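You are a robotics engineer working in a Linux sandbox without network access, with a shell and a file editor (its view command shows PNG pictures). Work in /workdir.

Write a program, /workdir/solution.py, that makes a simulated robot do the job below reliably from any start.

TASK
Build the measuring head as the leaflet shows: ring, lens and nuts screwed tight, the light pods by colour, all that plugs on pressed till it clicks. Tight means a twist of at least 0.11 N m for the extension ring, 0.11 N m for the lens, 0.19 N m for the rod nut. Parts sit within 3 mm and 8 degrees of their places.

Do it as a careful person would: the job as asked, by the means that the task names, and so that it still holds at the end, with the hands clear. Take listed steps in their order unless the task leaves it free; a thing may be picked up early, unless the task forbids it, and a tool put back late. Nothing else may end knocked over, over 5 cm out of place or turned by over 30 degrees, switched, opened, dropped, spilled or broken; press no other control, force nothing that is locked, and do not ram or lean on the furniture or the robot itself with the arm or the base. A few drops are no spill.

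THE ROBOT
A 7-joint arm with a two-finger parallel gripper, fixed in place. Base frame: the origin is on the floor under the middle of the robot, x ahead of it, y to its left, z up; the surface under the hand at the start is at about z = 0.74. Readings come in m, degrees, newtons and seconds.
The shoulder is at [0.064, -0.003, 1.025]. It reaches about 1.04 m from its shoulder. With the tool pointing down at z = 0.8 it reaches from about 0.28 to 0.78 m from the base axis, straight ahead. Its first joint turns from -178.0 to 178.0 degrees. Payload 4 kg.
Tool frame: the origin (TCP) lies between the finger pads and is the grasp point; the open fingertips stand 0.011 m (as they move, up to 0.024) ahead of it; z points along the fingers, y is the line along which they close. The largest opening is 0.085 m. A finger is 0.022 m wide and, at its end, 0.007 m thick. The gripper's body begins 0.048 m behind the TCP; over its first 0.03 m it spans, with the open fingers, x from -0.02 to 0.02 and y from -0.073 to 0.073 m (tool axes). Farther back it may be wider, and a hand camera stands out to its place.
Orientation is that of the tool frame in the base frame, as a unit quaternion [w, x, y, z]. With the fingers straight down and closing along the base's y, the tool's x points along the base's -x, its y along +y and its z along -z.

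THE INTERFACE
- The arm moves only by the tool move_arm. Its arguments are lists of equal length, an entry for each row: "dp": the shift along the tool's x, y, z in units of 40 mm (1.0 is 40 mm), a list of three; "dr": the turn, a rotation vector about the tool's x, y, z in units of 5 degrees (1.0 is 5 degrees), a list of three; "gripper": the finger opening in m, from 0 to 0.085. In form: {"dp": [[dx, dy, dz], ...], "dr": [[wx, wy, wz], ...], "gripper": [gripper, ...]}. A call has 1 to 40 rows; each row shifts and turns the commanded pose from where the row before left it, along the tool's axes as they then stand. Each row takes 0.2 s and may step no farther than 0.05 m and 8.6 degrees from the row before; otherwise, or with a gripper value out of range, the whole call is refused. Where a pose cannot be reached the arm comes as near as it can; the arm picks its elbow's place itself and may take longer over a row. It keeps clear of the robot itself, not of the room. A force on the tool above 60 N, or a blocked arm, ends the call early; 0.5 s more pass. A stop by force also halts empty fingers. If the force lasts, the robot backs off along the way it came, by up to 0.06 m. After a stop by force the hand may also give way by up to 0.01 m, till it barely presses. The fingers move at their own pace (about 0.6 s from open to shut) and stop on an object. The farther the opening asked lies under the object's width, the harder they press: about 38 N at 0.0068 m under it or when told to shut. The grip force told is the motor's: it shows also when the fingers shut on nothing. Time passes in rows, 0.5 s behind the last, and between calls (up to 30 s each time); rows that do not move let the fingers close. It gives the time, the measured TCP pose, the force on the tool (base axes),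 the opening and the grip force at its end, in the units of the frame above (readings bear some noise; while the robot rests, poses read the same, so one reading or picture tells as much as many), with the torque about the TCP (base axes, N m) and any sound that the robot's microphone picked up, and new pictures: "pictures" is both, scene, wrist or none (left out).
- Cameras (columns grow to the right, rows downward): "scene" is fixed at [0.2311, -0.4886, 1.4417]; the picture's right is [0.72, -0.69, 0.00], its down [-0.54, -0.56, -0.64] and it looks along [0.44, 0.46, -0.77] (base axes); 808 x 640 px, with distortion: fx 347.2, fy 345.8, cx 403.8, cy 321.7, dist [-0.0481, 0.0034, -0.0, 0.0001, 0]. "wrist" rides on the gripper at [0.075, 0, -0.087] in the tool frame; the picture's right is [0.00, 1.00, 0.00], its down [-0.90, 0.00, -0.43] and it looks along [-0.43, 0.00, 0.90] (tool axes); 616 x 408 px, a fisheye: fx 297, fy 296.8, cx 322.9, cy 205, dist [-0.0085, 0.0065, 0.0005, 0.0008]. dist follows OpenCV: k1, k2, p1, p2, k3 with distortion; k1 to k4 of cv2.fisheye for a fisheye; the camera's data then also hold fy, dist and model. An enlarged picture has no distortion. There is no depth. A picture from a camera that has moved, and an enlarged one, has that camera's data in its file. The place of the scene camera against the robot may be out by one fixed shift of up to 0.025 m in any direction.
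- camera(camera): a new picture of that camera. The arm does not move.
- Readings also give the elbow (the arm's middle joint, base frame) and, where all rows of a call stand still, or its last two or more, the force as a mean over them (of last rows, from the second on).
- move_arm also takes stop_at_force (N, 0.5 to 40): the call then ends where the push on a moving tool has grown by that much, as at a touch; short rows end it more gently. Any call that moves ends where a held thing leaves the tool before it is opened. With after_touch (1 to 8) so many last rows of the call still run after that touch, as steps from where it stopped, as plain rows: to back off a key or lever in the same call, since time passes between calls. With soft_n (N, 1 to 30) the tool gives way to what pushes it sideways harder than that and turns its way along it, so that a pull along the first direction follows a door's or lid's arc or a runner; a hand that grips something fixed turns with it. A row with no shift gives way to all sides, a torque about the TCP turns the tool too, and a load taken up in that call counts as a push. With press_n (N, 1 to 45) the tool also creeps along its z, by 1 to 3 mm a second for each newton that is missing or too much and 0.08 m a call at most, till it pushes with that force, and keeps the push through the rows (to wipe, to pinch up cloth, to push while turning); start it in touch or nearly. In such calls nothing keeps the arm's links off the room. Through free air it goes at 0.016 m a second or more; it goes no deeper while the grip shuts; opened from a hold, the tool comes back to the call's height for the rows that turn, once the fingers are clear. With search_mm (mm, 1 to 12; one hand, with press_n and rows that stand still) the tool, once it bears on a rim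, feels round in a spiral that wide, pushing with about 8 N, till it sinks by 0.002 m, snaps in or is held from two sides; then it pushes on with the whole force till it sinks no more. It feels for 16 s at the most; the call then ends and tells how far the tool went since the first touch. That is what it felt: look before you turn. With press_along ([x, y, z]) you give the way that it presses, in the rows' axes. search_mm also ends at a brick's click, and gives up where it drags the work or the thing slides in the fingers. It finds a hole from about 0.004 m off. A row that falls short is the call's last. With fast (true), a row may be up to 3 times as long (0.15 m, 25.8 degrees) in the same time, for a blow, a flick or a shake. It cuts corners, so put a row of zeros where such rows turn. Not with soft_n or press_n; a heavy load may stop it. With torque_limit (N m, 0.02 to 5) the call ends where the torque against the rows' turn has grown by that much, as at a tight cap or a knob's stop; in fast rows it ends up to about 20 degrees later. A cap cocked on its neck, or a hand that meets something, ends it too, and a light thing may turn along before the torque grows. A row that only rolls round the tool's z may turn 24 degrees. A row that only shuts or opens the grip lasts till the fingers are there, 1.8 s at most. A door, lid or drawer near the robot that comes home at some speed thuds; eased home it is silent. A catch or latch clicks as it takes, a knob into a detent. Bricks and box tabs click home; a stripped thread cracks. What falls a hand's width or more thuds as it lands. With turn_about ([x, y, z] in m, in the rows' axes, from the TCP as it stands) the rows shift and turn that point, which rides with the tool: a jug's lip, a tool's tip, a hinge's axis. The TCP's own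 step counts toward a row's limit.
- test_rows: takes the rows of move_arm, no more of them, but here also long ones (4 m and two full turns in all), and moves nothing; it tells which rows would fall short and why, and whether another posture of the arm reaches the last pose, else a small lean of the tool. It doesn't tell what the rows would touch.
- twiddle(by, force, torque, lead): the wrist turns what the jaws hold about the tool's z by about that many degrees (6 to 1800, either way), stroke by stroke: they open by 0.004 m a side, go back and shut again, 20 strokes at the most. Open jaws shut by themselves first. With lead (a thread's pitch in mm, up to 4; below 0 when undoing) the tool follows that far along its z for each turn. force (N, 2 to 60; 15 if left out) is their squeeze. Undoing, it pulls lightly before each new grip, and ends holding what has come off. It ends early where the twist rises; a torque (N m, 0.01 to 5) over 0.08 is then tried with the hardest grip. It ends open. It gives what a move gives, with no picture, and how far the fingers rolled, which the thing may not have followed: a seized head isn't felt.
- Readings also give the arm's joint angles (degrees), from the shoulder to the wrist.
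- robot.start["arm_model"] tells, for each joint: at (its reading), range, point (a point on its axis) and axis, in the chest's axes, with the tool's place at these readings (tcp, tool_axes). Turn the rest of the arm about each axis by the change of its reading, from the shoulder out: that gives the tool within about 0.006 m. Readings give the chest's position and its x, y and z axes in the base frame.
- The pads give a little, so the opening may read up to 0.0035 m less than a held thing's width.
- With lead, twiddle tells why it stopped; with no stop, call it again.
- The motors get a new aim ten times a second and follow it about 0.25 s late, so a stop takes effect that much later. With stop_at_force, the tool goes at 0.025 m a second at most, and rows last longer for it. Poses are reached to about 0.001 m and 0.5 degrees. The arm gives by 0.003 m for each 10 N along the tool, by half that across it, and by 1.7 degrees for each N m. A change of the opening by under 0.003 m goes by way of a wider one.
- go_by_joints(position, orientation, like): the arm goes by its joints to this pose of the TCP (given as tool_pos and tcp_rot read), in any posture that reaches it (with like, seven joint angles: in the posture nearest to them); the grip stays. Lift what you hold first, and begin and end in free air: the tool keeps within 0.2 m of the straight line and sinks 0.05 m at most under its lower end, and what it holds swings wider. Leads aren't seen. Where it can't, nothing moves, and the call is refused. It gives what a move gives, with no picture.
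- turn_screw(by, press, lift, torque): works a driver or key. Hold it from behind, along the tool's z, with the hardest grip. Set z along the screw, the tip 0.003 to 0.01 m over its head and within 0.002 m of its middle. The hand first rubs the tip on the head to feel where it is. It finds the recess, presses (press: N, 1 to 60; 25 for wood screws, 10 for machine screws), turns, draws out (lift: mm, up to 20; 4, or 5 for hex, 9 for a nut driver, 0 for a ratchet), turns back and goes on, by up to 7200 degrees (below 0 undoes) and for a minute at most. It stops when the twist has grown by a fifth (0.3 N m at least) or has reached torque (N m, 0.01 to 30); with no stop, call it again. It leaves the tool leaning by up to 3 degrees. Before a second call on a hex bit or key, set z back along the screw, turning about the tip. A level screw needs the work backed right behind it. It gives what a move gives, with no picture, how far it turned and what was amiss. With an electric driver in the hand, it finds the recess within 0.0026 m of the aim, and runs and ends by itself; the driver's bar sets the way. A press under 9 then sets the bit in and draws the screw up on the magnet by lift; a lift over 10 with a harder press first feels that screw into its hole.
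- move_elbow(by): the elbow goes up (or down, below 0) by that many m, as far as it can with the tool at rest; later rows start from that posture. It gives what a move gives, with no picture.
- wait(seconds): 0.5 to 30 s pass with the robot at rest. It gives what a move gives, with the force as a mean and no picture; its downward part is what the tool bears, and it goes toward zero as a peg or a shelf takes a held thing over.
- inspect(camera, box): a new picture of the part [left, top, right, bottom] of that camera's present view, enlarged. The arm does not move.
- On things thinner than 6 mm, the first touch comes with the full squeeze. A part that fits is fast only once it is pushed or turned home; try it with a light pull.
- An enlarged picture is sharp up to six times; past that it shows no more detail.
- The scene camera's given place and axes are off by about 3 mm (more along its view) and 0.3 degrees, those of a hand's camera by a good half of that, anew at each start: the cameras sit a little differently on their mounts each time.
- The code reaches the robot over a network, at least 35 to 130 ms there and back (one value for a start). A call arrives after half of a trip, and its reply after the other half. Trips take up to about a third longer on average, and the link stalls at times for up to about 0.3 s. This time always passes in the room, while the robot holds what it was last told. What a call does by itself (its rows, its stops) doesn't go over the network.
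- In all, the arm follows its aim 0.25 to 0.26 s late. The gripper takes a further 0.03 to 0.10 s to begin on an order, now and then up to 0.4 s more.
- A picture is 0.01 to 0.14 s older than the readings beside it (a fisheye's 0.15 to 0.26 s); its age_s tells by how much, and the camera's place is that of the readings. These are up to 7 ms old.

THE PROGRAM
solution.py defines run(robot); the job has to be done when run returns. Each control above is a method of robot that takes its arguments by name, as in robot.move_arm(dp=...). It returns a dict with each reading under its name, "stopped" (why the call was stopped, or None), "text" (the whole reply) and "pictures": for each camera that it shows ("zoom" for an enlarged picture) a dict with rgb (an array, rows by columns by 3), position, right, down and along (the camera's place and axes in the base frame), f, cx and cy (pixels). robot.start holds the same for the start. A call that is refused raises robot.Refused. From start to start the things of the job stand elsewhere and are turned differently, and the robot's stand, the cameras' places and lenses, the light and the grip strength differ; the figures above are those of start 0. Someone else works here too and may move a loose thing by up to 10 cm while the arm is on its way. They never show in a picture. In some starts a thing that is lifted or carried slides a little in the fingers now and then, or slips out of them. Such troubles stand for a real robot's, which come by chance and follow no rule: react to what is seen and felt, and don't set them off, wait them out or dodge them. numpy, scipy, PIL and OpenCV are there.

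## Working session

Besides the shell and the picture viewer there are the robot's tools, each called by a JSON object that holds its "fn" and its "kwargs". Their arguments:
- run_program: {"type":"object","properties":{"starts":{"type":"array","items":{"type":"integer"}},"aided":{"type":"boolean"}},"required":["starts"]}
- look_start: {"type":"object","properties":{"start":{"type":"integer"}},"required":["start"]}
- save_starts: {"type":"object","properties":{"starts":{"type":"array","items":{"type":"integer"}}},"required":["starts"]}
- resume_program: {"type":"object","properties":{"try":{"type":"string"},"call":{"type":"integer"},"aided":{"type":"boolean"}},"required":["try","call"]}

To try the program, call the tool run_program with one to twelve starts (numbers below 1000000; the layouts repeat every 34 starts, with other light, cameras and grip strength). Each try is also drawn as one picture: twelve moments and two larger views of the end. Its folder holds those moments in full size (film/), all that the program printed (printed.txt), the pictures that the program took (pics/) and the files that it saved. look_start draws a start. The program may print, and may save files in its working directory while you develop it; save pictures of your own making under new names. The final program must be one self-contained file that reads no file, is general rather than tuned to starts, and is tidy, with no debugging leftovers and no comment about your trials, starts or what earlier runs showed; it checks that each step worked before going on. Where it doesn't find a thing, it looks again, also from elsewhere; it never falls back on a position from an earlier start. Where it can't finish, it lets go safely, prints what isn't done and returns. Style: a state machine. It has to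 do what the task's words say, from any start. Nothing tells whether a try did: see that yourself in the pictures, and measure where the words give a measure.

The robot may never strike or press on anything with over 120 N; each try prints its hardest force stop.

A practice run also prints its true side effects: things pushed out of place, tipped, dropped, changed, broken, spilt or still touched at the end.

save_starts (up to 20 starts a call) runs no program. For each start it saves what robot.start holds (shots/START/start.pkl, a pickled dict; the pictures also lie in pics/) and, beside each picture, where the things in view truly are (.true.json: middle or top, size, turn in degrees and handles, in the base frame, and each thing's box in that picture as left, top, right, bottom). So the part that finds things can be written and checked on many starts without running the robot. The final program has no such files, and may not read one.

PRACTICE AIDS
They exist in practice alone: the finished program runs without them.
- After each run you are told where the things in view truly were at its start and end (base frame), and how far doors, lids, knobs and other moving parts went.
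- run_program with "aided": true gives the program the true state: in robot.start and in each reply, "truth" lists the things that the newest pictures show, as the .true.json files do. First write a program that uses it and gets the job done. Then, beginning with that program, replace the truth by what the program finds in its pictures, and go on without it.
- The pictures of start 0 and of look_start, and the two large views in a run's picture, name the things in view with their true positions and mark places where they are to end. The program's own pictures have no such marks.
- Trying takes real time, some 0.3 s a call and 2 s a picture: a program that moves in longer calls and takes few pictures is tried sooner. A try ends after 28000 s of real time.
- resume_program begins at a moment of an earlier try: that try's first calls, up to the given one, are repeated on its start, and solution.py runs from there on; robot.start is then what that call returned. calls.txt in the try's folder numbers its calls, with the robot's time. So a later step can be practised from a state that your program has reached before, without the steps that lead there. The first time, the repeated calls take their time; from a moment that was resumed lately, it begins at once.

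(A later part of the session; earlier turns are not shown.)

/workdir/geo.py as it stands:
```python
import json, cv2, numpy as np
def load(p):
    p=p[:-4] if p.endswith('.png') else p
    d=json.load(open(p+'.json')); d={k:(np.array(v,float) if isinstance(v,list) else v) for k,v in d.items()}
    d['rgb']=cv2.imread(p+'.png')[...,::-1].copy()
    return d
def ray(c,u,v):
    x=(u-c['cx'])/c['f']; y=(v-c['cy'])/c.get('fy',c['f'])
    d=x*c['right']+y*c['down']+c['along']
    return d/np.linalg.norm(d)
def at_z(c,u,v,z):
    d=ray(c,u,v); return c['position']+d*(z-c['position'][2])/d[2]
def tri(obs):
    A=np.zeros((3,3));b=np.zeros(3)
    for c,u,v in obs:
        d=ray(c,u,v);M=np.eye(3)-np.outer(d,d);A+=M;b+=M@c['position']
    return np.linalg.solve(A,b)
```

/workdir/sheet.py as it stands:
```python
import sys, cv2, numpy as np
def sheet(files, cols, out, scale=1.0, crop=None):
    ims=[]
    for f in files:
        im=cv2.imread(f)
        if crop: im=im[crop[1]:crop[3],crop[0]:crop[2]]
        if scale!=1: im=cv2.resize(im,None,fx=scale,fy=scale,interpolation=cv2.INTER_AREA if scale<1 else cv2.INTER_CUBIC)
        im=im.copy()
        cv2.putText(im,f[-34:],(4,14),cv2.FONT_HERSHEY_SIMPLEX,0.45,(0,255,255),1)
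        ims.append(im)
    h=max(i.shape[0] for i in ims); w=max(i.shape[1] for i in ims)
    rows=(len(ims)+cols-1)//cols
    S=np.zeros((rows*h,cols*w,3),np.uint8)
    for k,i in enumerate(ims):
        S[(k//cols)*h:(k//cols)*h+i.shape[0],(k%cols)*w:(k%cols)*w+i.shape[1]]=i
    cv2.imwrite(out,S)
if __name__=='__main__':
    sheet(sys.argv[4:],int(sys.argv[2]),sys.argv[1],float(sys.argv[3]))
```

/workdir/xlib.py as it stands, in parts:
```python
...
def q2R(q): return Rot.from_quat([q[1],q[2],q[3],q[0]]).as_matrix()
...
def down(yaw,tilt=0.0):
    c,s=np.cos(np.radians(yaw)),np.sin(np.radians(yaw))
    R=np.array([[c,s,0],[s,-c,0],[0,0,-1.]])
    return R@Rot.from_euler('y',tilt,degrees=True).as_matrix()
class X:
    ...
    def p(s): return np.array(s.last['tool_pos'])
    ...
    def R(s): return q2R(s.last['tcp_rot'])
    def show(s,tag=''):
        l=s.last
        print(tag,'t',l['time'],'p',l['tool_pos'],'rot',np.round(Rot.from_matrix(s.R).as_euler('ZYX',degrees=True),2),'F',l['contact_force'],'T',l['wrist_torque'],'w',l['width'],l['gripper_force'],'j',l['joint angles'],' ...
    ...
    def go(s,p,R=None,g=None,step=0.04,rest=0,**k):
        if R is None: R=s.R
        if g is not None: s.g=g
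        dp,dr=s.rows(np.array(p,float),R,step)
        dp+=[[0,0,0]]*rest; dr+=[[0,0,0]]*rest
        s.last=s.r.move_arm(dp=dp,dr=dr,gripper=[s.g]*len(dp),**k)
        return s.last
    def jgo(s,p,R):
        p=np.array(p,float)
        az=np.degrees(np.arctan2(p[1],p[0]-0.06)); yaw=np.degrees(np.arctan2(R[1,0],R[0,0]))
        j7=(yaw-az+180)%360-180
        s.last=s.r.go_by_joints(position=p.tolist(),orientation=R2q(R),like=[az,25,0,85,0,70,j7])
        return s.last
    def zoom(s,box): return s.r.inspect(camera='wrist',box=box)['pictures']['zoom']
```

View /workdir/v/a.png

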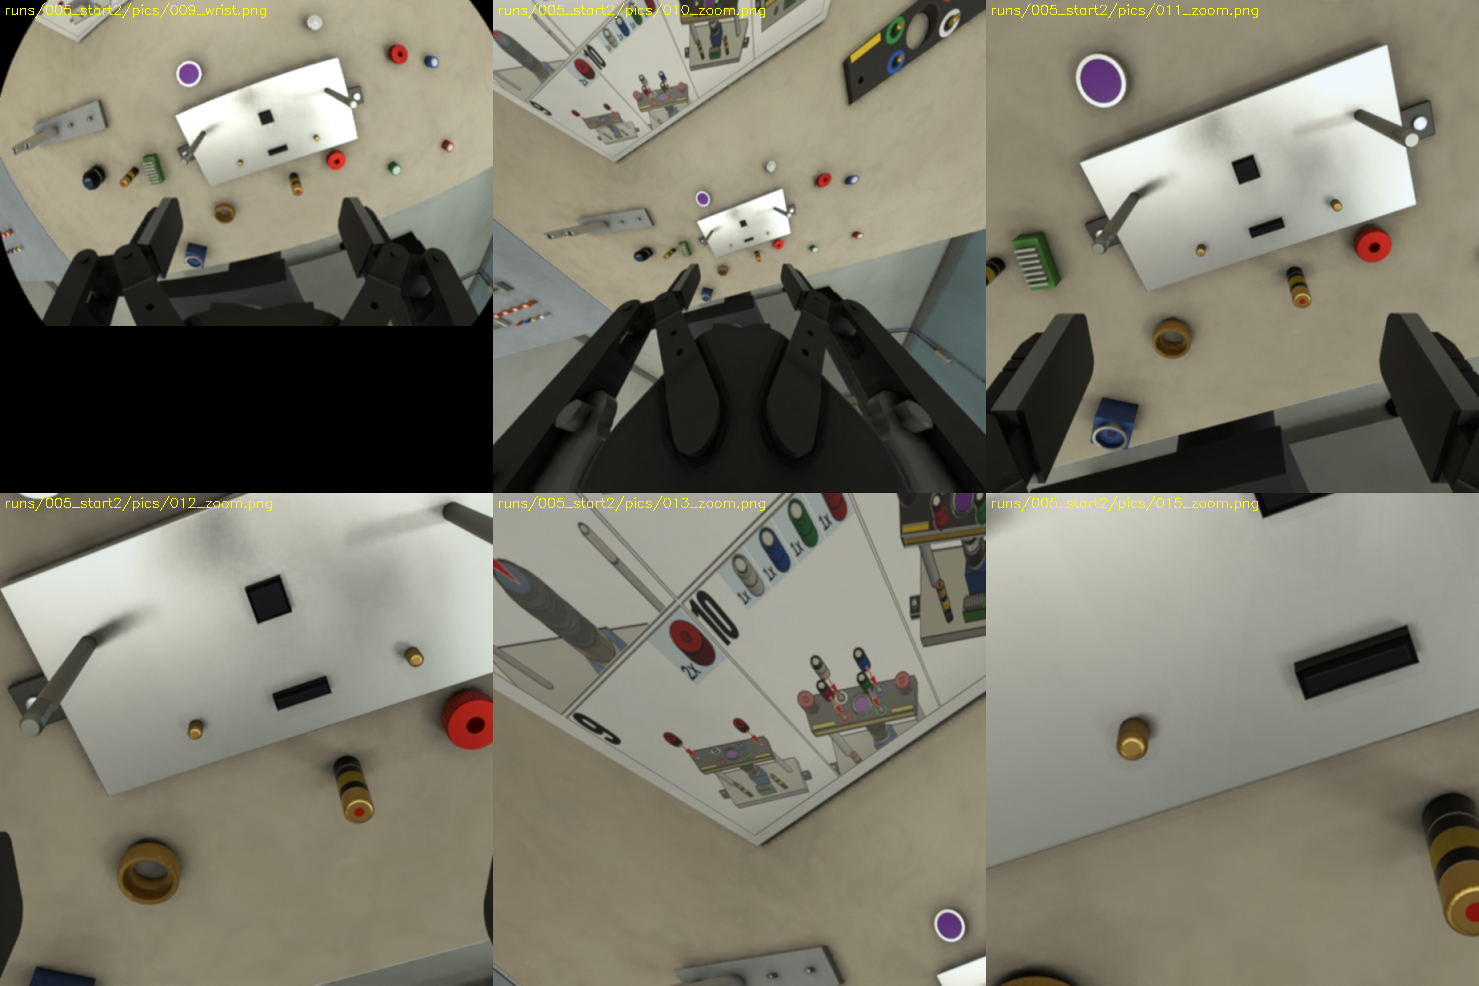

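```bash
cd /workdir; cat >> xlib.py <<'E'
CAM_P=np.array([0.075,0,-0.087]); _a=np.radians(25.5)
CAM_R=np.array([[0,1,0],[-np.cos(_a),0,-np.sin(_a)],[-np.sin(_a),0,np.cos(_a)]])
def fish(x,P):
    d=CAM_R@(x.R.T@(np.array(P)-x.p)-CAM_P)
    r=np.hypot(d[0],d[1]); th=np.arctan2(r,d[2])
    w=x.r.start['pictures']['wrist']; k=w['dist']
    td=th*(1+k[0]*th**2+k[1]*th**4+k[2]*th**6+k[3]*th**8)
    return w['cx']+w['f']*td*d[0]/r, w['cy']+w['fy']*td*d[1]/r, np.linalg.norm(d)
def shot(x,P,size):
    u,v,d=fish(x,P); h=max(40,297*size/2/d)
    b=[int(max(0,u-h)),int(max(0,v-h)),int(min(616,u+h)),int(min(408,v+h))]
    return x.zoom(b)
def azim(p): return np.degrees(np.arctan2(p[1],p[0]-0.06))
E
cat > x1.py <<'E'
def run(robot):
    x=X(robot)
    T=robot.start['truth']
    x.jgo([0.49,-0.19,0.95],down(-20))
    for yaw in (0,-90,90):
        x.go([0.5,-0.19,0.92],down(yaw))
        x.go([0.5,-0.19,0.90],down(yaw),rest=1)
        shot(x,[0.49,-0.19,0.77],0.28); shot(x,[0.48,-0.19,0.755],0.12)
    for i in (3,4,5,6,7,9,10,13,15,0):
        c=np.array(T[i]['centre']); az=azim(c)
        for dy in (-60,60):
            x.go([*x.p[:2],0.90]); x.go([*c[:2],0.90],down(az+dy))
            x.go([*c[:2],T[i]['foot_top_z'][1]+0.055],rest=1)
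            shot(x,c,0.06 if i else 0.11)
    x.go([*x.p[:2],0.95]); 
    for dy in (-90,90):
        x.go([0.60,-0.42,0.92],down(-40+dy),rest=1); shot(x,T[2]['centre'],0.22)
E
cat xlib.py x1.py > solution.py
```

```text
(no output)
```

{"fn": "run_program", "kwargs": {"starts": [2], "aided": true}}

```text
start 2: the program ran to its end; ended at 154 s after 98 calls; force stops 0; side effects: none; picture: runs/006_start2/film.png
truly, at the start (base frame, m): spacer tube middle [0.616, 0.175, 0.785], turned -102.0 degrees; spacer tube middle [0.606, 0.13, 0.785], turned -102.0 degrees; light bridge middle [0.671, -0.535, 0.748], turned 102.0 degrees; camera middle [0.301, 0.0, 0.755], turned 54.0 degrees; extension ring middle [0.371, -0.09, 0.748], turned 135.0 degrees; lens middle [0.503, 0.091, 0.758], turned -9.0 degrees; filter middle [0.575, -0.129, 0.745], turned 162.0 degrees; line laser middle [0.482, 0.017, 0.761], turned 178.0 degrees; line laser middle [0.392, -0.206, 0.761], turned -52.0 degrees; light driver middle [0.475, -0.019, 0.749], turned 168.0 degrees; rod nut middle [0.401, -0.269, 0.747], turned -115.0 degrees; rod nut middle [0.519, -0.393, 0.747], turned -28.0 degrees; light pod middle [0.355, -0.473, 0.747], turned 109.0 degrees; light pod middle [0.352, -0.36, 0.747], turned -112.0 degrees; light pod middle [0.498, -0.451, 0.747], turned 11.0 degrees; light pod middle [0.582, -0.291, 0.747], turned 28.0 degrees
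truly, at the end (base frame, m): light bridge middle [0.671, -0.535, 0.748], turned 102.0 degrees; camera middle [0.301, 0.0, 0.755], turned 54.0 degrees; extension ring middle [0.378, -0.009, 0.748], turned 126.0 degrees; lens middle [0.503, 0.091, 0.758], turned -9.0 degrees; filter middle [0.575, -0.129, 0.745], turned 162.0 degrees; line laser middle [0.482, 0.017, 0.761], turned 178.0 degrees; line laser middle [0.392, -0.206, 0.761], turned -52.0 degrees; light driver middle [0.475, -0.019, 0.749], turned 168.0 degrees; rod nut middle [0.401, -0.269, 0.747], turned -115.0 degrees; rod nut middle [0.519, -0.393, 0.747], turned -28.0 degrees; light pod middle [0.355, -0.473, 0.747], turned 109.0 degrees; light pod middle [0.352, -0.36, 0.747], turned -112.0 degrees; light pod middle [0.498, -0.451, 0.747], turned 11.0 degrees; light pod middle [0.582, -0.291, 0.747], turned 28.0 degrees; leaflet middle [0.811, -0.191, 0.873], turned -86.0 degrees
```

```bash
cd /workdir; F=($(ls runs/006_start2/pics/*zoom.png)); echo ${#F[@]}; python3 sheet.py v/a.png 3 0.85 ${F[@]:0:6};  python3 sheet.py v/b.png 5 0.6 ${F[@]:6:20}
```

```text
28
```

View /workdir/v/a.png

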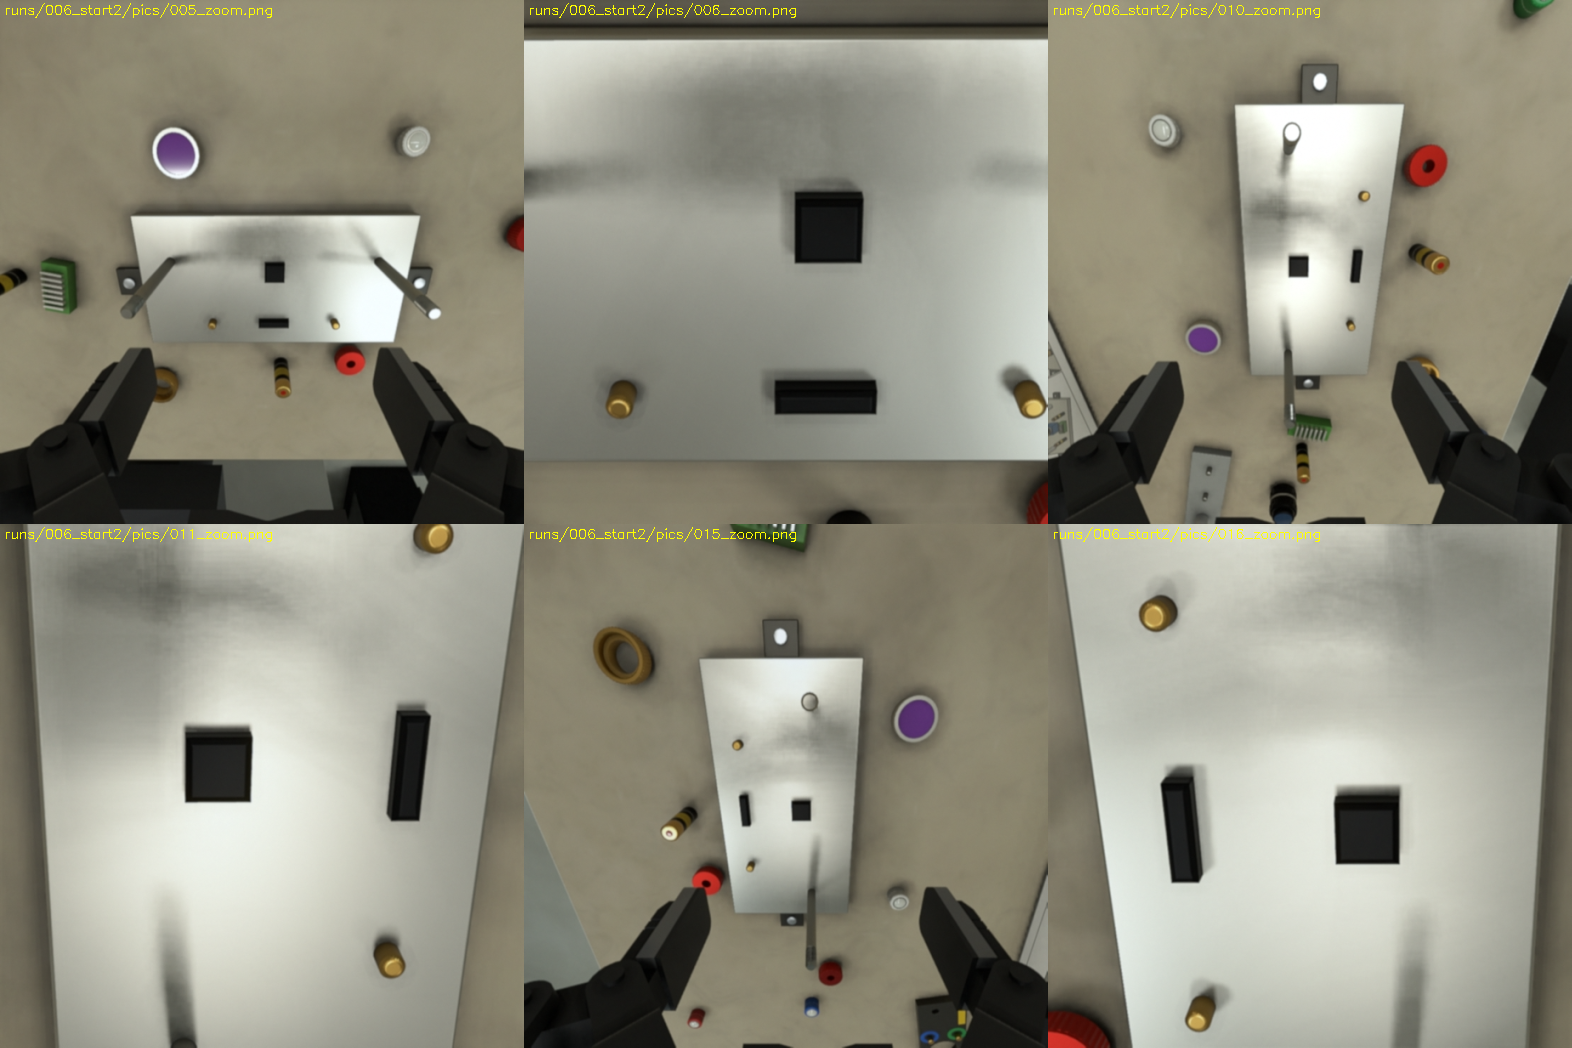

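View /workdir/v/b.png

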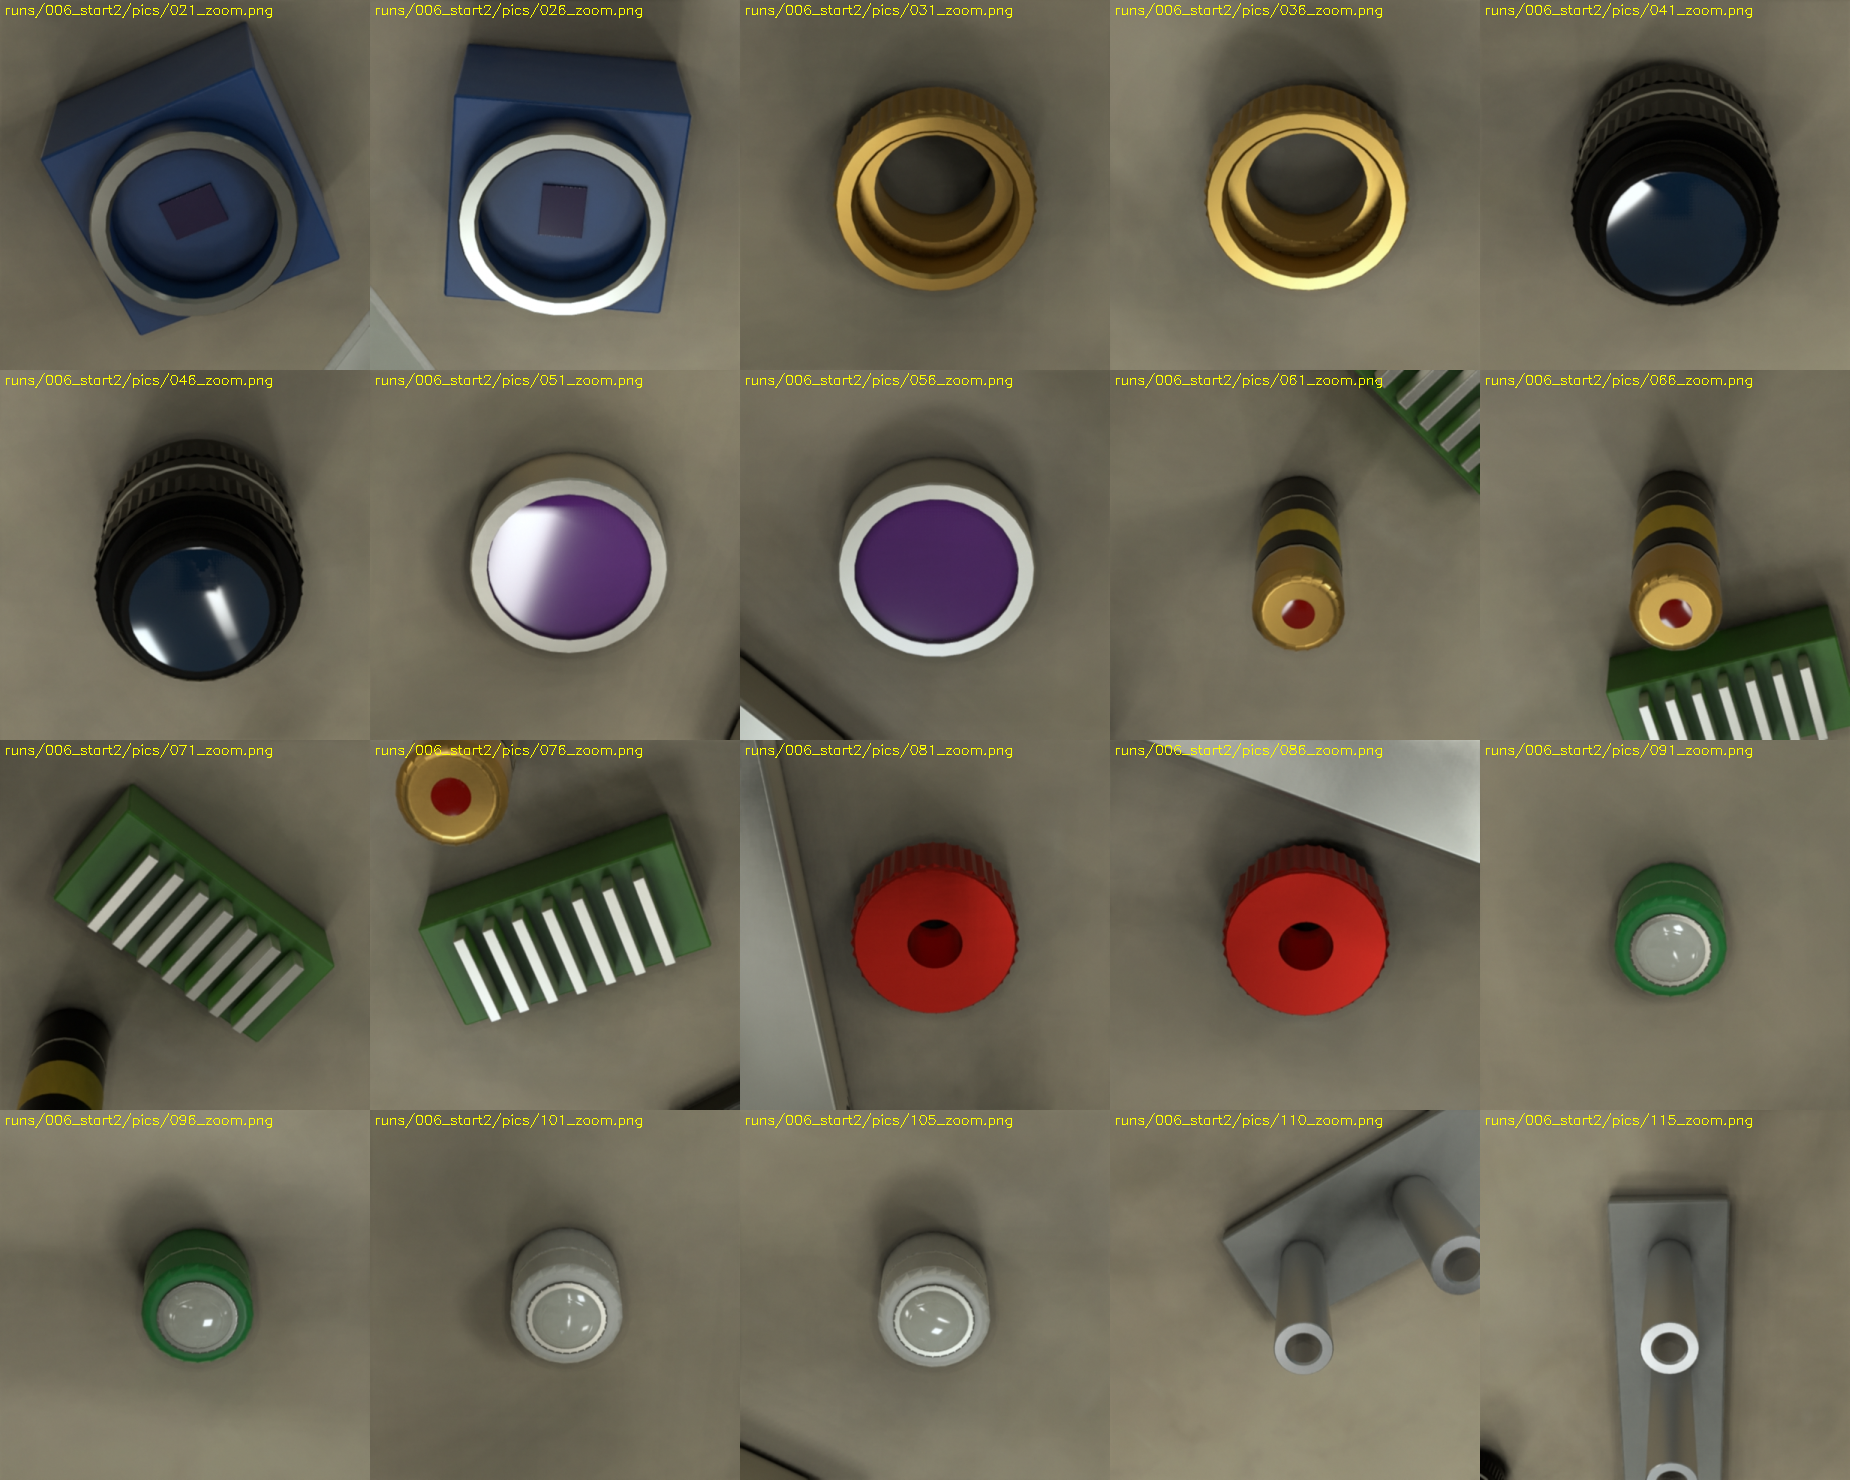

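```bash
cd /workdir; cat > x1.py <<'E'
def run(robot):
    x=X(robot); L=open('log.txt','w')
    x.jgo([0.49,-0.19,0.95],down(-20))
    p0=x.p;R0=x.R; cmd=np.zeros(3)
    def st(d,n=1,rest=0,tag='',**k):
        nonlocal cmd
        d=np.array(d)*1e-3
        x.last=robot.move_arm(dp=[(d/0.04/n).tolist()]*n+[[0,0,0]]*rest,dr=[[0,0,0]]*(n+rest),gripper=[0.085]*(n+rest),**k)
        cmd=cmd+d
        print(tag,d*1e3,'err',((R0.T@(x.p-p0)-cmd)*1e3).round(1),np.degrees(Rot.from_matrix(R0.T@x.R).as_rotvec()).round(1),x.last['time'],file=L)
    for i in range(4):
        st([0,0,10]); st([0,0,-10])
    for i in range(2):
        st([0,0,10],5,3,'slow'); st([0,0,-10],5,3,'slow')
    for i in range(6): st([0.3,0,0])
    for i in range(6): st([0,-0.3,0])
    for i in range(4): st([0,0,2])
    for i in range(2):
        st([0,0,-10],1,0,'saf',stop_at_force=5); st([0,0,10],1,0,'saf',stop_at_force=5)
    for i in range(3): st([0,0,0],5)
    L.close()
E
cat xlib.py x1.py > solution.py; python3 - <<'E'
import pickle, numpy as np
from xlib import *
for s in range(0,34,5):
    d=pickle.load(open(f'shots/{s}/start.pkl','rb')); w=d['pictures']['wrist']; R=q2R(d['tcp_rot'])
    print(s,(R.T@(w['position']-d['tool_pos'])).round(4),R.T@w['right'],R.T@w['along'],w['f'],w['cx'],w['cy'],w['dist'])
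E
```

```text
0 [ 0.0756  0.0005 -0.088 ] [4.e-04 1.e+00 7.e-04] [-4.306e-01 -5.000e-04  9.026e-01] 297.0 322.9 205.0 [-0.0085  0.0065  0.0005  0.0008]
5 [ 0.0742 -0.0004 -0.0882] [3.e-04 1.e+00 7.e-04] [-4.298e-01 -5.000e-04  9.030e-01] 297.0 322.9 205.0 [-0.0085  0.0065  0.0005  0.0008]
10 [ 0.0748  0.0007 -0.0879] [1.e-04 1.e+00 0.e+00] [-0.429   0.      0.9033] 297.0 322.9 205.0 [-0.0085  0.0065  0.0005  0.0008]
15 [ 0.0754 -0.001  -0.0879] [4.0e-04 1.0e+00 1.2e-03] [-4.323e-01 -8.000e-04  9.017e-01] 297.0 322.9 205.0 [-0.0085  0.0065  0.0005  0.0008]
20 [ 0.0758 -0.0003 -0.0879] [ 2.e-04  1.e+00 -5.e-04] [-4.294e-01  6.000e-04  9.031e-01] 297.0 322.9 205.0 [-0.0085  0.0065  0.0005  0.0008]
25 [ 0.0746 -0.0003 -0.088 ] [-7.99398401e-04  1.00000000e+00  3.01599398e-04] [-4.29494739e-01 -6.00000000e-04  9.03060795e-01] 297.0 322.9 205.0 [-0.0085  0.0065  0.0005  0.0008]
30 [ 0.0749  0.0006 -0.088 ] [7.e-04 1.e+00 1.e-03] [-4.300e-01 -6.000e-04  9.029e-01] 297.0 322.9 205.0 [-0.0085  0.0065  0.0005  0.0008]
```

{"fn": "run_program", "kwargs": {"starts": [2]}}

```text
start 2: the program ran to its end; ended at 44 s after 36 calls; force stops 0; side effects: none; picture: runs/007_start2/film.png
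truly, at the start (base frame, m): spacer tube middle [0.616, 0.175, 0.785], turned -102.0 degrees; spacer tube middle [0.606, 0.13, 0.785], turned -102.0 degrees; light bridge middle [0.671, -0.535, 0.748], turned 102.0 degrees; camera middle [0.301, 0.0, 0.755], turned 54.0 degrees; extension ring middle [0.371, -0.09, 0.748], turned 135.0 degrees; lens middle [0.503, 0.091, 0.758], turned -9.0 degrees; filter middle [0.575, -0.129, 0.745], turned 162.0 degrees; line laser middle [0.482, 0.017, 0.761], turned 178.0 degrees; line laser middle [0.392, -0.206, 0.761], turned -52.0 degrees; light driver middle [0.475, -0.019, 0.749], turned 168.0 degrees; rod nut middle [0.401, -0.269, 0.747], turned -115.0 degrees; rod nut middle [0.519, -0.393, 0.747], turned -28.0 degrees; light pod middle [0.355, -0.473, 0.747], turned 109.0 degrees; light pod middle [0.352, -0.36, 0.747], turned -112.0 degrees; light pod middle [0.498, -0.451, 0.747], turned 11.0 degrees; light pod middle [0.582, -0.291, 0.747], turned 28.0 degrees
truly, at the end (base frame, m): spacer tube middle [0.616, 0.175, 0.785], turned -102.0 degrees; spacer tube middle [0.606, 0.13, 0.785], turned -102.0 degrees; light bridge middle [0.671, -0.535, 0.748], turned 102.0 degrees; camera middle [0.301, 0.0, 0.755], turned 54.0 degrees; extension ring middle [0.371, -0.09, 0.748], turned 135.0 degrees; lens middle [0.503, 0.091, 0.758], turned -9.0 degrees; filter middle [0.575, -0.129, 0.745], turned 162.0 degrees; line laser middle [0.482, 0.017, 0.761], turned 178.0 degrees; line laser middle [0.392, -0.206, 0.761], turned -52.0 degrees; light driver middle [0.475, -0.019, 0.749], turned 168.0 degrees; rod nut middle [0.401, -0.269, 0.747], turned -115.0 degrees; rod nut middle [0.519, -0.393, 0.747], turned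 -28.0 degrees; light pod middle [0.355, -0.473, 0.747], turned 109.0 degrees; light pod middle [0.352, -0.36, 0.747], turned -112.0 degrees; light pod middle [0.498, -0.451, 0.747], turned 11.0 degrees; light pod middle [0.582, -0.291, 0.747], turned 28.0 degrees
```

```bash
cd /workdir; D=$(ls -d runs/* | tail -1); ls $D; cat $D/log.txt
```

```text
calls.txt
film
film.png
log.txt
pics
printed.txt
solution.py
 [ 0.  0. 10.] err [ 0.2  0.2 -1.2] [ 0.1 -0.  -0. ] 8.9
 [  0.   0. -10.] err [ 0.5 -0.1 -0.9] [0.  0.1 0. ] 9.7
 [ 0.  0. 10.] err [ 0.2 -0.9 -1.1] [ 0.1 -0.  -0. ] 10.5
 [  0.   0. -10.] err [ 0.2  0.  -1.7] [0.  0.1 0. ] 11.2
 [ 0.  0. 10.] err [ 0.3  0.3 -1.1] [ 0.1 -0.  -0. ] 12.0
 [  0.   0. -10.] err [-0.5 -0.7 -1.3] [0.  0.1 0. ] 12.8
 [ 0.  0. 10.] err [ 0.2 -0.4 -1.6] [ 0.1 -0.  -0. ] 13.6
 [  0.   0. -10.] err [ 1.2  0.4 -1. ] [0.  0.1 0. ] 14.3
slow [ 0.  0. 10.] err [ 0.5 -0.3 -1.1] [0.  0.1 0. ] 16.5
slow [  0.   0. -10.] err [-0.1 -0.2 -0.3] [0.  0.1 0. ] 18.7
slow [ 0.  0. 10.] err [-0.7 -0.5 -0.7] [0.  0.1 0. ] 20.9
slow [  0.   0. -10.] err [ 0.3  0.5 -0.2] [0.  0.1 0. ] 23.1
 [0.3 0.  0. ] err [1.4 0.6 0. ] [ 0.1 -0.  -0. ] 23.8
 [0.3 0.  0. ] err [ 1.3  0.5 -1.1] [0.  0.1 0. ] 24.6
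 [0.3 0.  0. ] err [ 1.   0.5 -1. ] [0.  0.1 0. ] 25.4
 [0.3 0.  0. ] err [ 0.6 -1.1  0.1] [0.  0.1 0. ] 26.1
 [0.3 0.  0. ] err [ 0.3 -1.  -0. ] [0.  0.1 0. ] 26.9
 [0.3 0.  0. ] err [ 0.7 -0.3 -0.1] [0.  0.1 0. ] 27.7
 [ 0.  -0.3  0. ] err [-0.1 -0.6 -0.1] [0.  0.1 0. ] 28.5
 [ 0.  -0.3  0. ] err [-0.1 -0.2 -0.1] [0.  0.1 0. ] 29.2
 [ 0.  -0.3  0. ] err [-0.1  0.1 -0.1] [0.  0.1 0. ] 30.0
 [ 0.  -0.3  0. ] err [-0.1  0.4 -0.1] [0.  0.1 0. ] 30.8
 [ 0.  -0.3  0. ] err [ 0.4 -0.1 -0.1] [0.  0.1 0. ] 31.6
 [ 0.  -0.3  0. ] err [ 0.7  0.4 -1. ] [0.  0.1 0. ] 32.4
 [0. 0. 2.] err [ 0.4 -0.3 -0.4] [0.  0.1 0. ] 33.1
 [0. 0. 2.] err [ 0.4 -0.1  0.1] [0. 0. 0.] 33.9
 [0. 0. 2.] err [ 0.4 -0.3 -1.1] [0.  0.1 0. ] 34.7
 [0. 0. 2.] err [ 0.4 -0.2 -0.5] [ 0.1 -0.  -0. ] 35.5
saf [  0.   0. -10.] err [-1.1  0.7 -0.4] [0.  0.1 0. ] 36.4
saf [ 0.  0. 10.] err [-0.4 -0.5 -0.8] [0. 0. 0.] 37.4
saf [  0.   0. -10.] err [-0.4 -0.2 -0.5] [0.  0.1 0. ] 38.4
saf [ 0.  0. 10.] err [ 0.1  0.  -0.2] [ 0.1 -0.  -0. ] 39.3
 [0. 0. 0.] err [ 0.1  0.  -0.5] [0.  0.1 0. ] 40.9
 [0. 0. 0.] err [ 0.1  0.  -0.5] [0.  0.1 0. ] 42.5
 [0. 0. 0.] err [ 0.1  0.  -0.5] [0.  0.1 0. ] 44.1
```

```bash
cd /workdir; cat > x1.py <<'E'
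def run(robot):
    x=X(robot); L=open('log.txt','w')
    x.jgo([0.49,-0.19,0.90],down(0))
    p0=x.p;R0=x.R; cmd=np.zeros(3); ref={}
    def look(tag):
        r=robot.inspect(camera='wrist',box=[280,120,380,220]); z=r['pictures']['zoom']
        g=cv2.cvtColor(z['rgb'],cv2.COLOR_RGB2GRAY)
        n,lab,stt,cen=cv2.connectedComponentsWithStats((g<60).astype(np.uint8))
        k=1+np.argmax(stt[1:,4]); u,v=cen[k]
        d=(u-z['cx'])/z['f']*z['right']+(v-z['cy'])/z['f']*z['down']+z['along']
        P=z['position']+d*(0.755-z['position'][2])/d[2]
        ref.setdefault('P',P); ref.setdefault('c',z['position'])
        print(tag,'tool-cmd',((R0.T@(x.p-p0)-cmd)*1e3).round(1),'cam-cmd',((R0.T@(z['position']-ref['c'])-cmd)*1e3).round(1),'target seen',((R0.T@(P-ref['P']))*1e3).round(2)[:2],z['along'],z['right'],file=L)
    def st(d,n=1,rest=2,tag='',**k):
        nonlocal cmd
        d=np.array(d)*1e-3
        x.last=robot.move_arm(dp=[(d/0.04/n).tolist()]*n+[[0,0,0]]*rest,dr=[[0,0,0]]*(n+rest),gripper=[0.085]*(n+rest),**k)
        cmd=cmd+d
        look(str(d*1e3))
    st([0,0,0])
    for i in range(3):
        st([0,0,10]); st([0,0,-10])
    for i in range(5): st([0.3,0,0])
    for i in range(5): st([0,-0.3,0])
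    st([0,0,0])
    L.close()
E
cat xlib.py x1.py > solution.py
```

```text
(no output)
```

{"fn": "run_program", "kwargs": {"starts": [2]}}

```text
start 2: the program ran to its end; ended at 31 s after 37 calls; force stops 0; side effects: none; picture: runs/008_start2/film.png
truly, at the start (base frame, m): spacer tube middle [0.616, 0.175, 0.785], turned -102.0 degrees; spacer tube middle [0.606, 0.13, 0.785], turned -102.0 degrees; light bridge middle [0.671, -0.535, 0.748], turned 102.0 degrees; camera middle [0.301, 0.0, 0.755], turned 54.0 degrees; extension ring middle [0.371, -0.09, 0.748], turned 135.0 degrees; lens middle [0.503, 0.091, 0.758], turned -9.0 degrees; filter middle [0.575, -0.129, 0.745], turned 162.0 degrees; line laser middle [0.482, 0.017, 0.761], turned 178.0 degrees; line laser middle [0.392, -0.206, 0.761], turned -52.0 degrees; light driver middle [0.475, -0.019, 0.749], turned 168.0 degrees; rod nut middle [0.401, -0.269, 0.747], turned -115.0 degrees; rod nut middle [0.519, -0.393, 0.747], turned -28.0 degrees; light pod middle [0.355, -0.473, 0.747], turned 109.0 degrees; light pod middle [0.352, -0.36, 0.747], turned -112.0 degrees; light pod middle [0.498, -0.451, 0.747], turned 11.0 degrees; light pod middle [0.582, -0.291, 0.747], turned 28.0 degrees
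truly, at the end (base frame, m): spacer tube middle [0.616, 0.175, 0.785], turned -102.0 degrees; spacer tube middle [0.606, 0.13, 0.785], turned -102.0 degrees; light bridge middle [0.671, -0.535, 0.748], turned 102.0 degrees; camera middle [0.301, 0.0, 0.755], turned 54.0 degrees; extension ring middle [0.371, -0.09, 0.748], turned 135.0 degrees; lens middle [0.503, 0.091, 0.758], turned -9.0 degrees; filter middle [0.575, -0.129, 0.745], turned 162.0 degrees; line laser middle [0.482, 0.017, 0.761], turned 178.0 degrees; line laser middle [0.392, -0.206, 0.761], turned -52.0 degrees; light driver middle [0.475, -0.019, 0.749], turned 168.0 degrees; rod nut middle [0.401, -0.269, 0.747], turned -115.0 degrees; rod nut middle [0.519, -0.393, 0.747], turned -28.0 degrees; light pod middle [0.355, -0.473, 0.747], turned 109.0 degrees; light pod middle [0.352, -0.36, 0.747], turned -112.0 degrees; light pod middle [0.498, -0.451, 0.747], turned 11.0 degrees; light pod middle [0.582, -0.291, 0.747], turned 28.0 degrees
```

```bash
cd /workdir; D=$(ls -d runs/* | tail -1); cat $D/log.txt
```

```text
[0. 0. 0.] tool-cmd [-0.2 -0.2 -0.2] cam-cmd [0. 0. 0.] target seen [0. 0.] [-0.4308 -0.0026 -0.9024] [ 0.0031 -1.      0.0014]
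[ 0.  0. 10.] tool-cmd [ 0.4 -0.1 -0.5] cam-cmd [ 0.4 -0.2 -0.4] target seen [ 0.14 -0.12] [-0.431  -0.0026 -0.9023] [ 0.0031 -1.      0.0014]
[  0.   0. -10.] tool-cmd [ 0.8 -0.7 -1.1] cam-cmd [ 1.  -0.4 -1.1] target seen [-0.09  0.2 ] [-0.4306 -0.0027 -0.9026] [ 0.003  -1.      0.0016]
[ 0.  0. 10.] tool-cmd [ 0.2 -0.3 -1.2] cam-cmd [ 0.3 -0.1 -1.1] target seen [ 0.16 -0.05] [-0.431  -0.0023 -0.9024] [ 0.0029 -1.      0.0011]
[  0.   0. -10.] tool-cmd [1.3 0.2 0.2] cam-cmd [1.3 0.3 0.6] target seen [ 0.03 -0.04] [-0.4307 -0.0027 -0.9024] [ 0.0028 -1.      0.0015]
[ 0.  0. 10.] tool-cmd [ 0.9 -0.2 -0.3] cam-cmd [ 1.2 -0.1 -0.3] target seen [ 0.41 -0.01] [-0.4309 -0.0025 -0.9025] [ 0.0031 -1.      0.0012]
[  0.   0. -10.] tool-cmd [ 1.2 -0.4 -1.3] cam-cmd [ 1.  -0.1 -0.9] target seen [-0.13 -0.02] [-0.4304 -0.0027 -0.9027] [ 0.0031 -1.      0.0015]
[0.3 0.  0. ] tool-cmd [1.  0.8 0.1] cam-cmd [1.4 0.8 0.3] target seen [ 0.27 -0.03] [-0.4308 -0.0025 -0.9025] [ 0.0028 -1.      0.0015]
[0.3 0.  0. ] tool-cmd [0.7 0.7 0. ] cam-cmd [1.1 0.8 0.3] target seen [0.26 0.03] [-0.4307 -0.0026 -0.9025] [ 0.0028 -1.      0.0015]
[0.3 0.  0. ] tool-cmd [1.4 0.  0.1] cam-cmd [1.8 0.3 0.1] target seen [ 0.26 -0.1 ] [-0.4308 -0.0024 -0.9024] [ 0.0027 -1.      0.0013]
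[0.3 0.  0. ] tool-cmd [ 0.8 -0.6 -0.1] cam-cmd [ 1.  -0.6  0.2] target seen [ 0.11 -0.01] [-0.4306 -0.0027 -0.9025] [ 0.003  -1.      0.0016]
[0.3 0.  0. ] tool-cmd [ 1.6 -1.1  0.9] cam-cmd [ 1.5 -0.8  0.9] target seen [-0.04  0.18] [-0.4308 -0.0027 -0.9025] [ 0.0032 -1.      0.0015]
[ 0.  -0.3  0. ] tool-cmd [1.8 0.1 0.8] cam-cmd [2.3 0.3 1.1] target seen [0.44 0.03] [-0.4309 -0.0027 -0.9024] [ 0.0031 -1.      0.0016]
[ 0.  -0.3  0. ] tool-cmd [ 1.3 -0.4 -0.4] cam-cmd [ 1.3 -0.4  0. ] target seen [-0.1  -0.02] [-0.4307 -0.0028 -0.9025] [ 0.0031 -1.      0.0016]
[ 0.  -0.3  0. ] tool-cmd [ 1.3  0.  -0.3] cam-cmd [ 1.4 -0.1  0.1] target seen [-0.05 -0.06] [-0.4308 -0.0027 -0.9025] [ 0.0031 -1.      0.0016]
[ 0.  -0.3  0. ] tool-cmd [ 0.9 -0.9 -0.3] cam-cmd [ 1.2 -0.7 -0.4] target seen [ 0.02 -0.07] [-0.4306 -0.0027 -0.9025] [ 0.0033 -1.      0.0015]
[ 0.  -0.3  0. ] tool-cmd [ 0.9 -0.7  0.1] cam-cmd [ 1.1 -0.5  0.4] target seen [0.14 0.01] [-0.4305 -0.0022 -0.9026] [ 0.0026 -1.      0.0011]
[0. 0. 0.] tool-cmd [ 0.9 -0.7  0.1] cam-cmd [ 1.  -0.5  0.4] target seen [ 0.11 -0.  ] [-0.4305 -0.0022 -0.9026] [ 0.0026 -1.      0.0011]
```

```bash
cd /workdir
cat > x1.py <<'E'
def run(robot):
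    x=X(robot)
    s=robot.start['pictures']['scene']
    x.jgo([0.49,-0.25,0.98],down(0))
    z=s['down']; a=s['along']; P=s['position']+0.50*a+0.05*z
    for tx in (a,s['right']):
        R=np.stack([tx,np.cross(z,tx),z],1); R=Rot.from_matrix(R).as_matrix()
        for g in ((0.085,0.04,0.016) if tx is a else (0.03,)):
            x.go(P,R,g=g,rest=5)
            robot.inspect(camera='scene',box=[s['cx']-110,s['cy']-100,s['cx']+110,s['cy']+75])
            x.show()
    robot.inspect(camera='scene',box=[s['cx']-200,s['cy']-240,s['cx']+200,s['cy']+75])
E
cat xlib.py x1.py > solution.py
python3 - <<'E'
import json
print({t['foot_top_z'][0] for s in range(34) for c in ('scene','wrist') for t in json.load(open(f'/workdir/shots/{s}/pics/000_{c}.true.json'))['things']})
print({(t['name'],tuple(t['size'])) for s in range(34) for c in ('scene','wrist') for t in json.load(open(f'/workdir/shots/{s}/pics/000_{c}.true.json'))['things']})
E
```

```text
{0.75, 0.74, 0.739, 0.751, 0.752, 0.737}
{('light bridge', (0.192, 0.058, 0.017)), ('light pod', (0.018, 0.018, 0.015)), ('rod nut', (0.026, 0.026, 0.015)), ('extension ring', (0.032, 0.032, 0.016)), ('spacer tube', (0.016, 0.016, 0.07)), ('line laser', (0.014, 0.014, 0.042)), ('light driver', (0.044, 0.02, 0.018)), ('camera', (0.036, 0.036, 0.03)), ('filter', (0.032, 0.032, 0.011)), ('lens', (0.032, 0.032, 0.037))}
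```

{"fn": "run_program", "kwargs": {"starts": [2]}}

```text
start 2: the program ran to its end; ended at 20 s after 10 calls; force stops 0; side effects: none; picture: runs/009_start2/film.png
truly, at the start (base frame, m): spacer tube middle [0.616, 0.175, 0.785], turned -102.0 degrees; spacer tube middle [0.606, 0.13, 0.785], turned -102.0 degrees; light bridge middle [0.671, -0.535, 0.748], turned 102.0 degrees; camera middle [0.301, 0.0, 0.755], turned 54.0 degrees; extension ring middle [0.371, -0.09, 0.748], turned 135.0 degrees; lens middle [0.503, 0.091, 0.758], turned -9.0 degrees; filter middle [0.575, -0.129, 0.745], turned 162.0 degrees; line laser middle [0.482, 0.017, 0.761], turned 178.0 degrees; line laser middle [0.392, -0.206, 0.761], turned -52.0 degrees; light driver middle [0.475, -0.019, 0.749], turned 168.0 degrees; rod nut middle [0.401, -0.269, 0.747], turned -115.0 degrees; rod nut middle [0.519, -0.393, 0.747], turned -28.0 degrees; light pod middle [0.355, -0.473, 0.747], turned 109.0 degrees; light pod middle [0.352, -0.36, 0.747], turned -112.0 degrees; light pod middle [0.498, -0.451, 0.747], turned 11.0 degrees; light pod middle [0.582, -0.291, 0.747], turned 28.0 degrees
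truly, at the end (base frame, m): spacer tube middle [0.616, 0.175, 0.785], turned -102.0 degrees; spacer tube middle [0.606, 0.13, 0.785], turned -102.0 degrees; light bridge middle [0.671, -0.535, 0.748], turned 102.0 degrees; camera middle [0.301, 0.0, 0.755], turned 54.0 degrees; extension ring middle [0.371, -0.09, 0.748], turned 135.0 degrees; lens middle [0.503, 0.091, 0.758], turned -9.0 degrees; filter middle [0.575, -0.129, 0.745], turned 162.0 degrees; line laser middle [0.482, 0.017, 0.761], turned 178.0 degrees; line laser middle [0.392, -0.206, 0.761], turned -52.0 degrees; light driver middle [0.475, -0.019, 0.749], turned 168.0 degrees; rod nut middle [0.401, -0.269, 0.747], turned -115.0 degrees; rod nut middle [0.519, -0.393, 0.747], turned -28.0 degrees; light pod middle [0.355, -0.473, 0.747], turned 109.0 degrees; light pod middle [0.352, -0.36, 0.747], turned -112.0 degrees; light pod middle [0.498, -0.451, 0.747], turned 11.0 degrees; light pod middle [0.582, -0.291, 0.747], turned 28.0 degrees
 t 12.2 p [0.3916, -0.3495, 0.9281] rot [ 23.84  39.62 179.75] F [0.1, 0.6, -0.1] T [0.02, -0.01, 0.0] w 0.0855 0.0 j [-23.6, 45.9, 8.1, 73.0, 25.6, 86.6, 47.0] stop None
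 t 14.0 p [0.3912, -0.3507, 0.9271] rot [ 23.23  39.57 179.76] F [0.4, 0.4, 0.5] T [0.0, 0.01, 0.03] w 0.0408 0.0 j [-23.8, 46.1, 8.2, 72.7, 25.4, 86.8, 46.9] stop None
 t 15.9 p [0.3911, -0.3505, 0.928] rot [  24.19   39.62 -179.63] F [0.9, 0.6, 0.4] T [-0.01, 0.01, -0.01] w 0.0158 0.0 j [-23.9, 46.1, 8.0, 72.5, 25.5, 87.0, 47.6] stop None
 t 20.0 p [0.3902, -0.3524, 0.9275] rot [-66.14  -0.26 140.4 ] F [-0.5, 1.1, -0.3] T [0.04, -0.02, 0.03] w 0.0296 0.0 j [-12.2, 48.3, 31.4, 73.6, 11.7, 82.7, -31.4] stop None
```

```bash
cd /workdir; python3 - <<'E'
from geo import *
import glob
fs=sorted(glob.glob('runs/009_start2/pics/*zoom.png'))
P=[np.array(p) for p in ([0.3916, -0.3495, 0.9281],[0.3912, -0.3507, 0.9271],[0.3911, -0.3505, 0.928],[0.3902, -0.3524, 0.9275],[0.3902, -0.3524, 0.9275])]
ims=[]
for k in (0,2,3,4):
    c=load(fs[k]); im=c['rgb']; im=(255*(im/255.)**0.55).astype(np.uint8)
    # orthographic resample in the plane through the TCP, 3 px per mm (1.5 for the last)
    s=3 if k<4 else 1.5
    a,b=np.meshgrid((np.arange(540)-270)/s,(np.arange(660)-540)/s)
    Q=P[k]+1e-3*(a[...,None]*c['right']+b[...,None]*c['down'])-c['position']
    u=c['cx']+c['f']*(Q@c['right'])/(Q@c['along']); v=c['cy']+c['f']*(Q@c['down'])/(Q@c['along'])
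    o=cv2.remap(im,u.astype('f4'),v.astype('f4'),cv2.INTER_LINEAR)
    st=20 if k<4 else 40
    for g in range(-400,400,st):
        cv2.line(o,(int(270+g*s),0),(int(270+g*s),660),(255,0,0) if g==0 else (0,160,255),1); cv2.putText(o,str(g),(int(270+g*s),655),0,0.35,(255,255,0))
        cv2.line(o,(0,int(540+g*s)),(540,int(540+g*s)),(255,0,0) if g==0 else (0,160,255),1); cv2.putText(o,str(g),(0,int(540+g*s)),0,0.35,(255,255,0))
    ims.append(o)
cv2.imwrite('v/a.png',np.vstack([np.hstack(ims[:2]),np.hstack(ims[2:])])[...,::-1])
E
```

```text
(no output)
```

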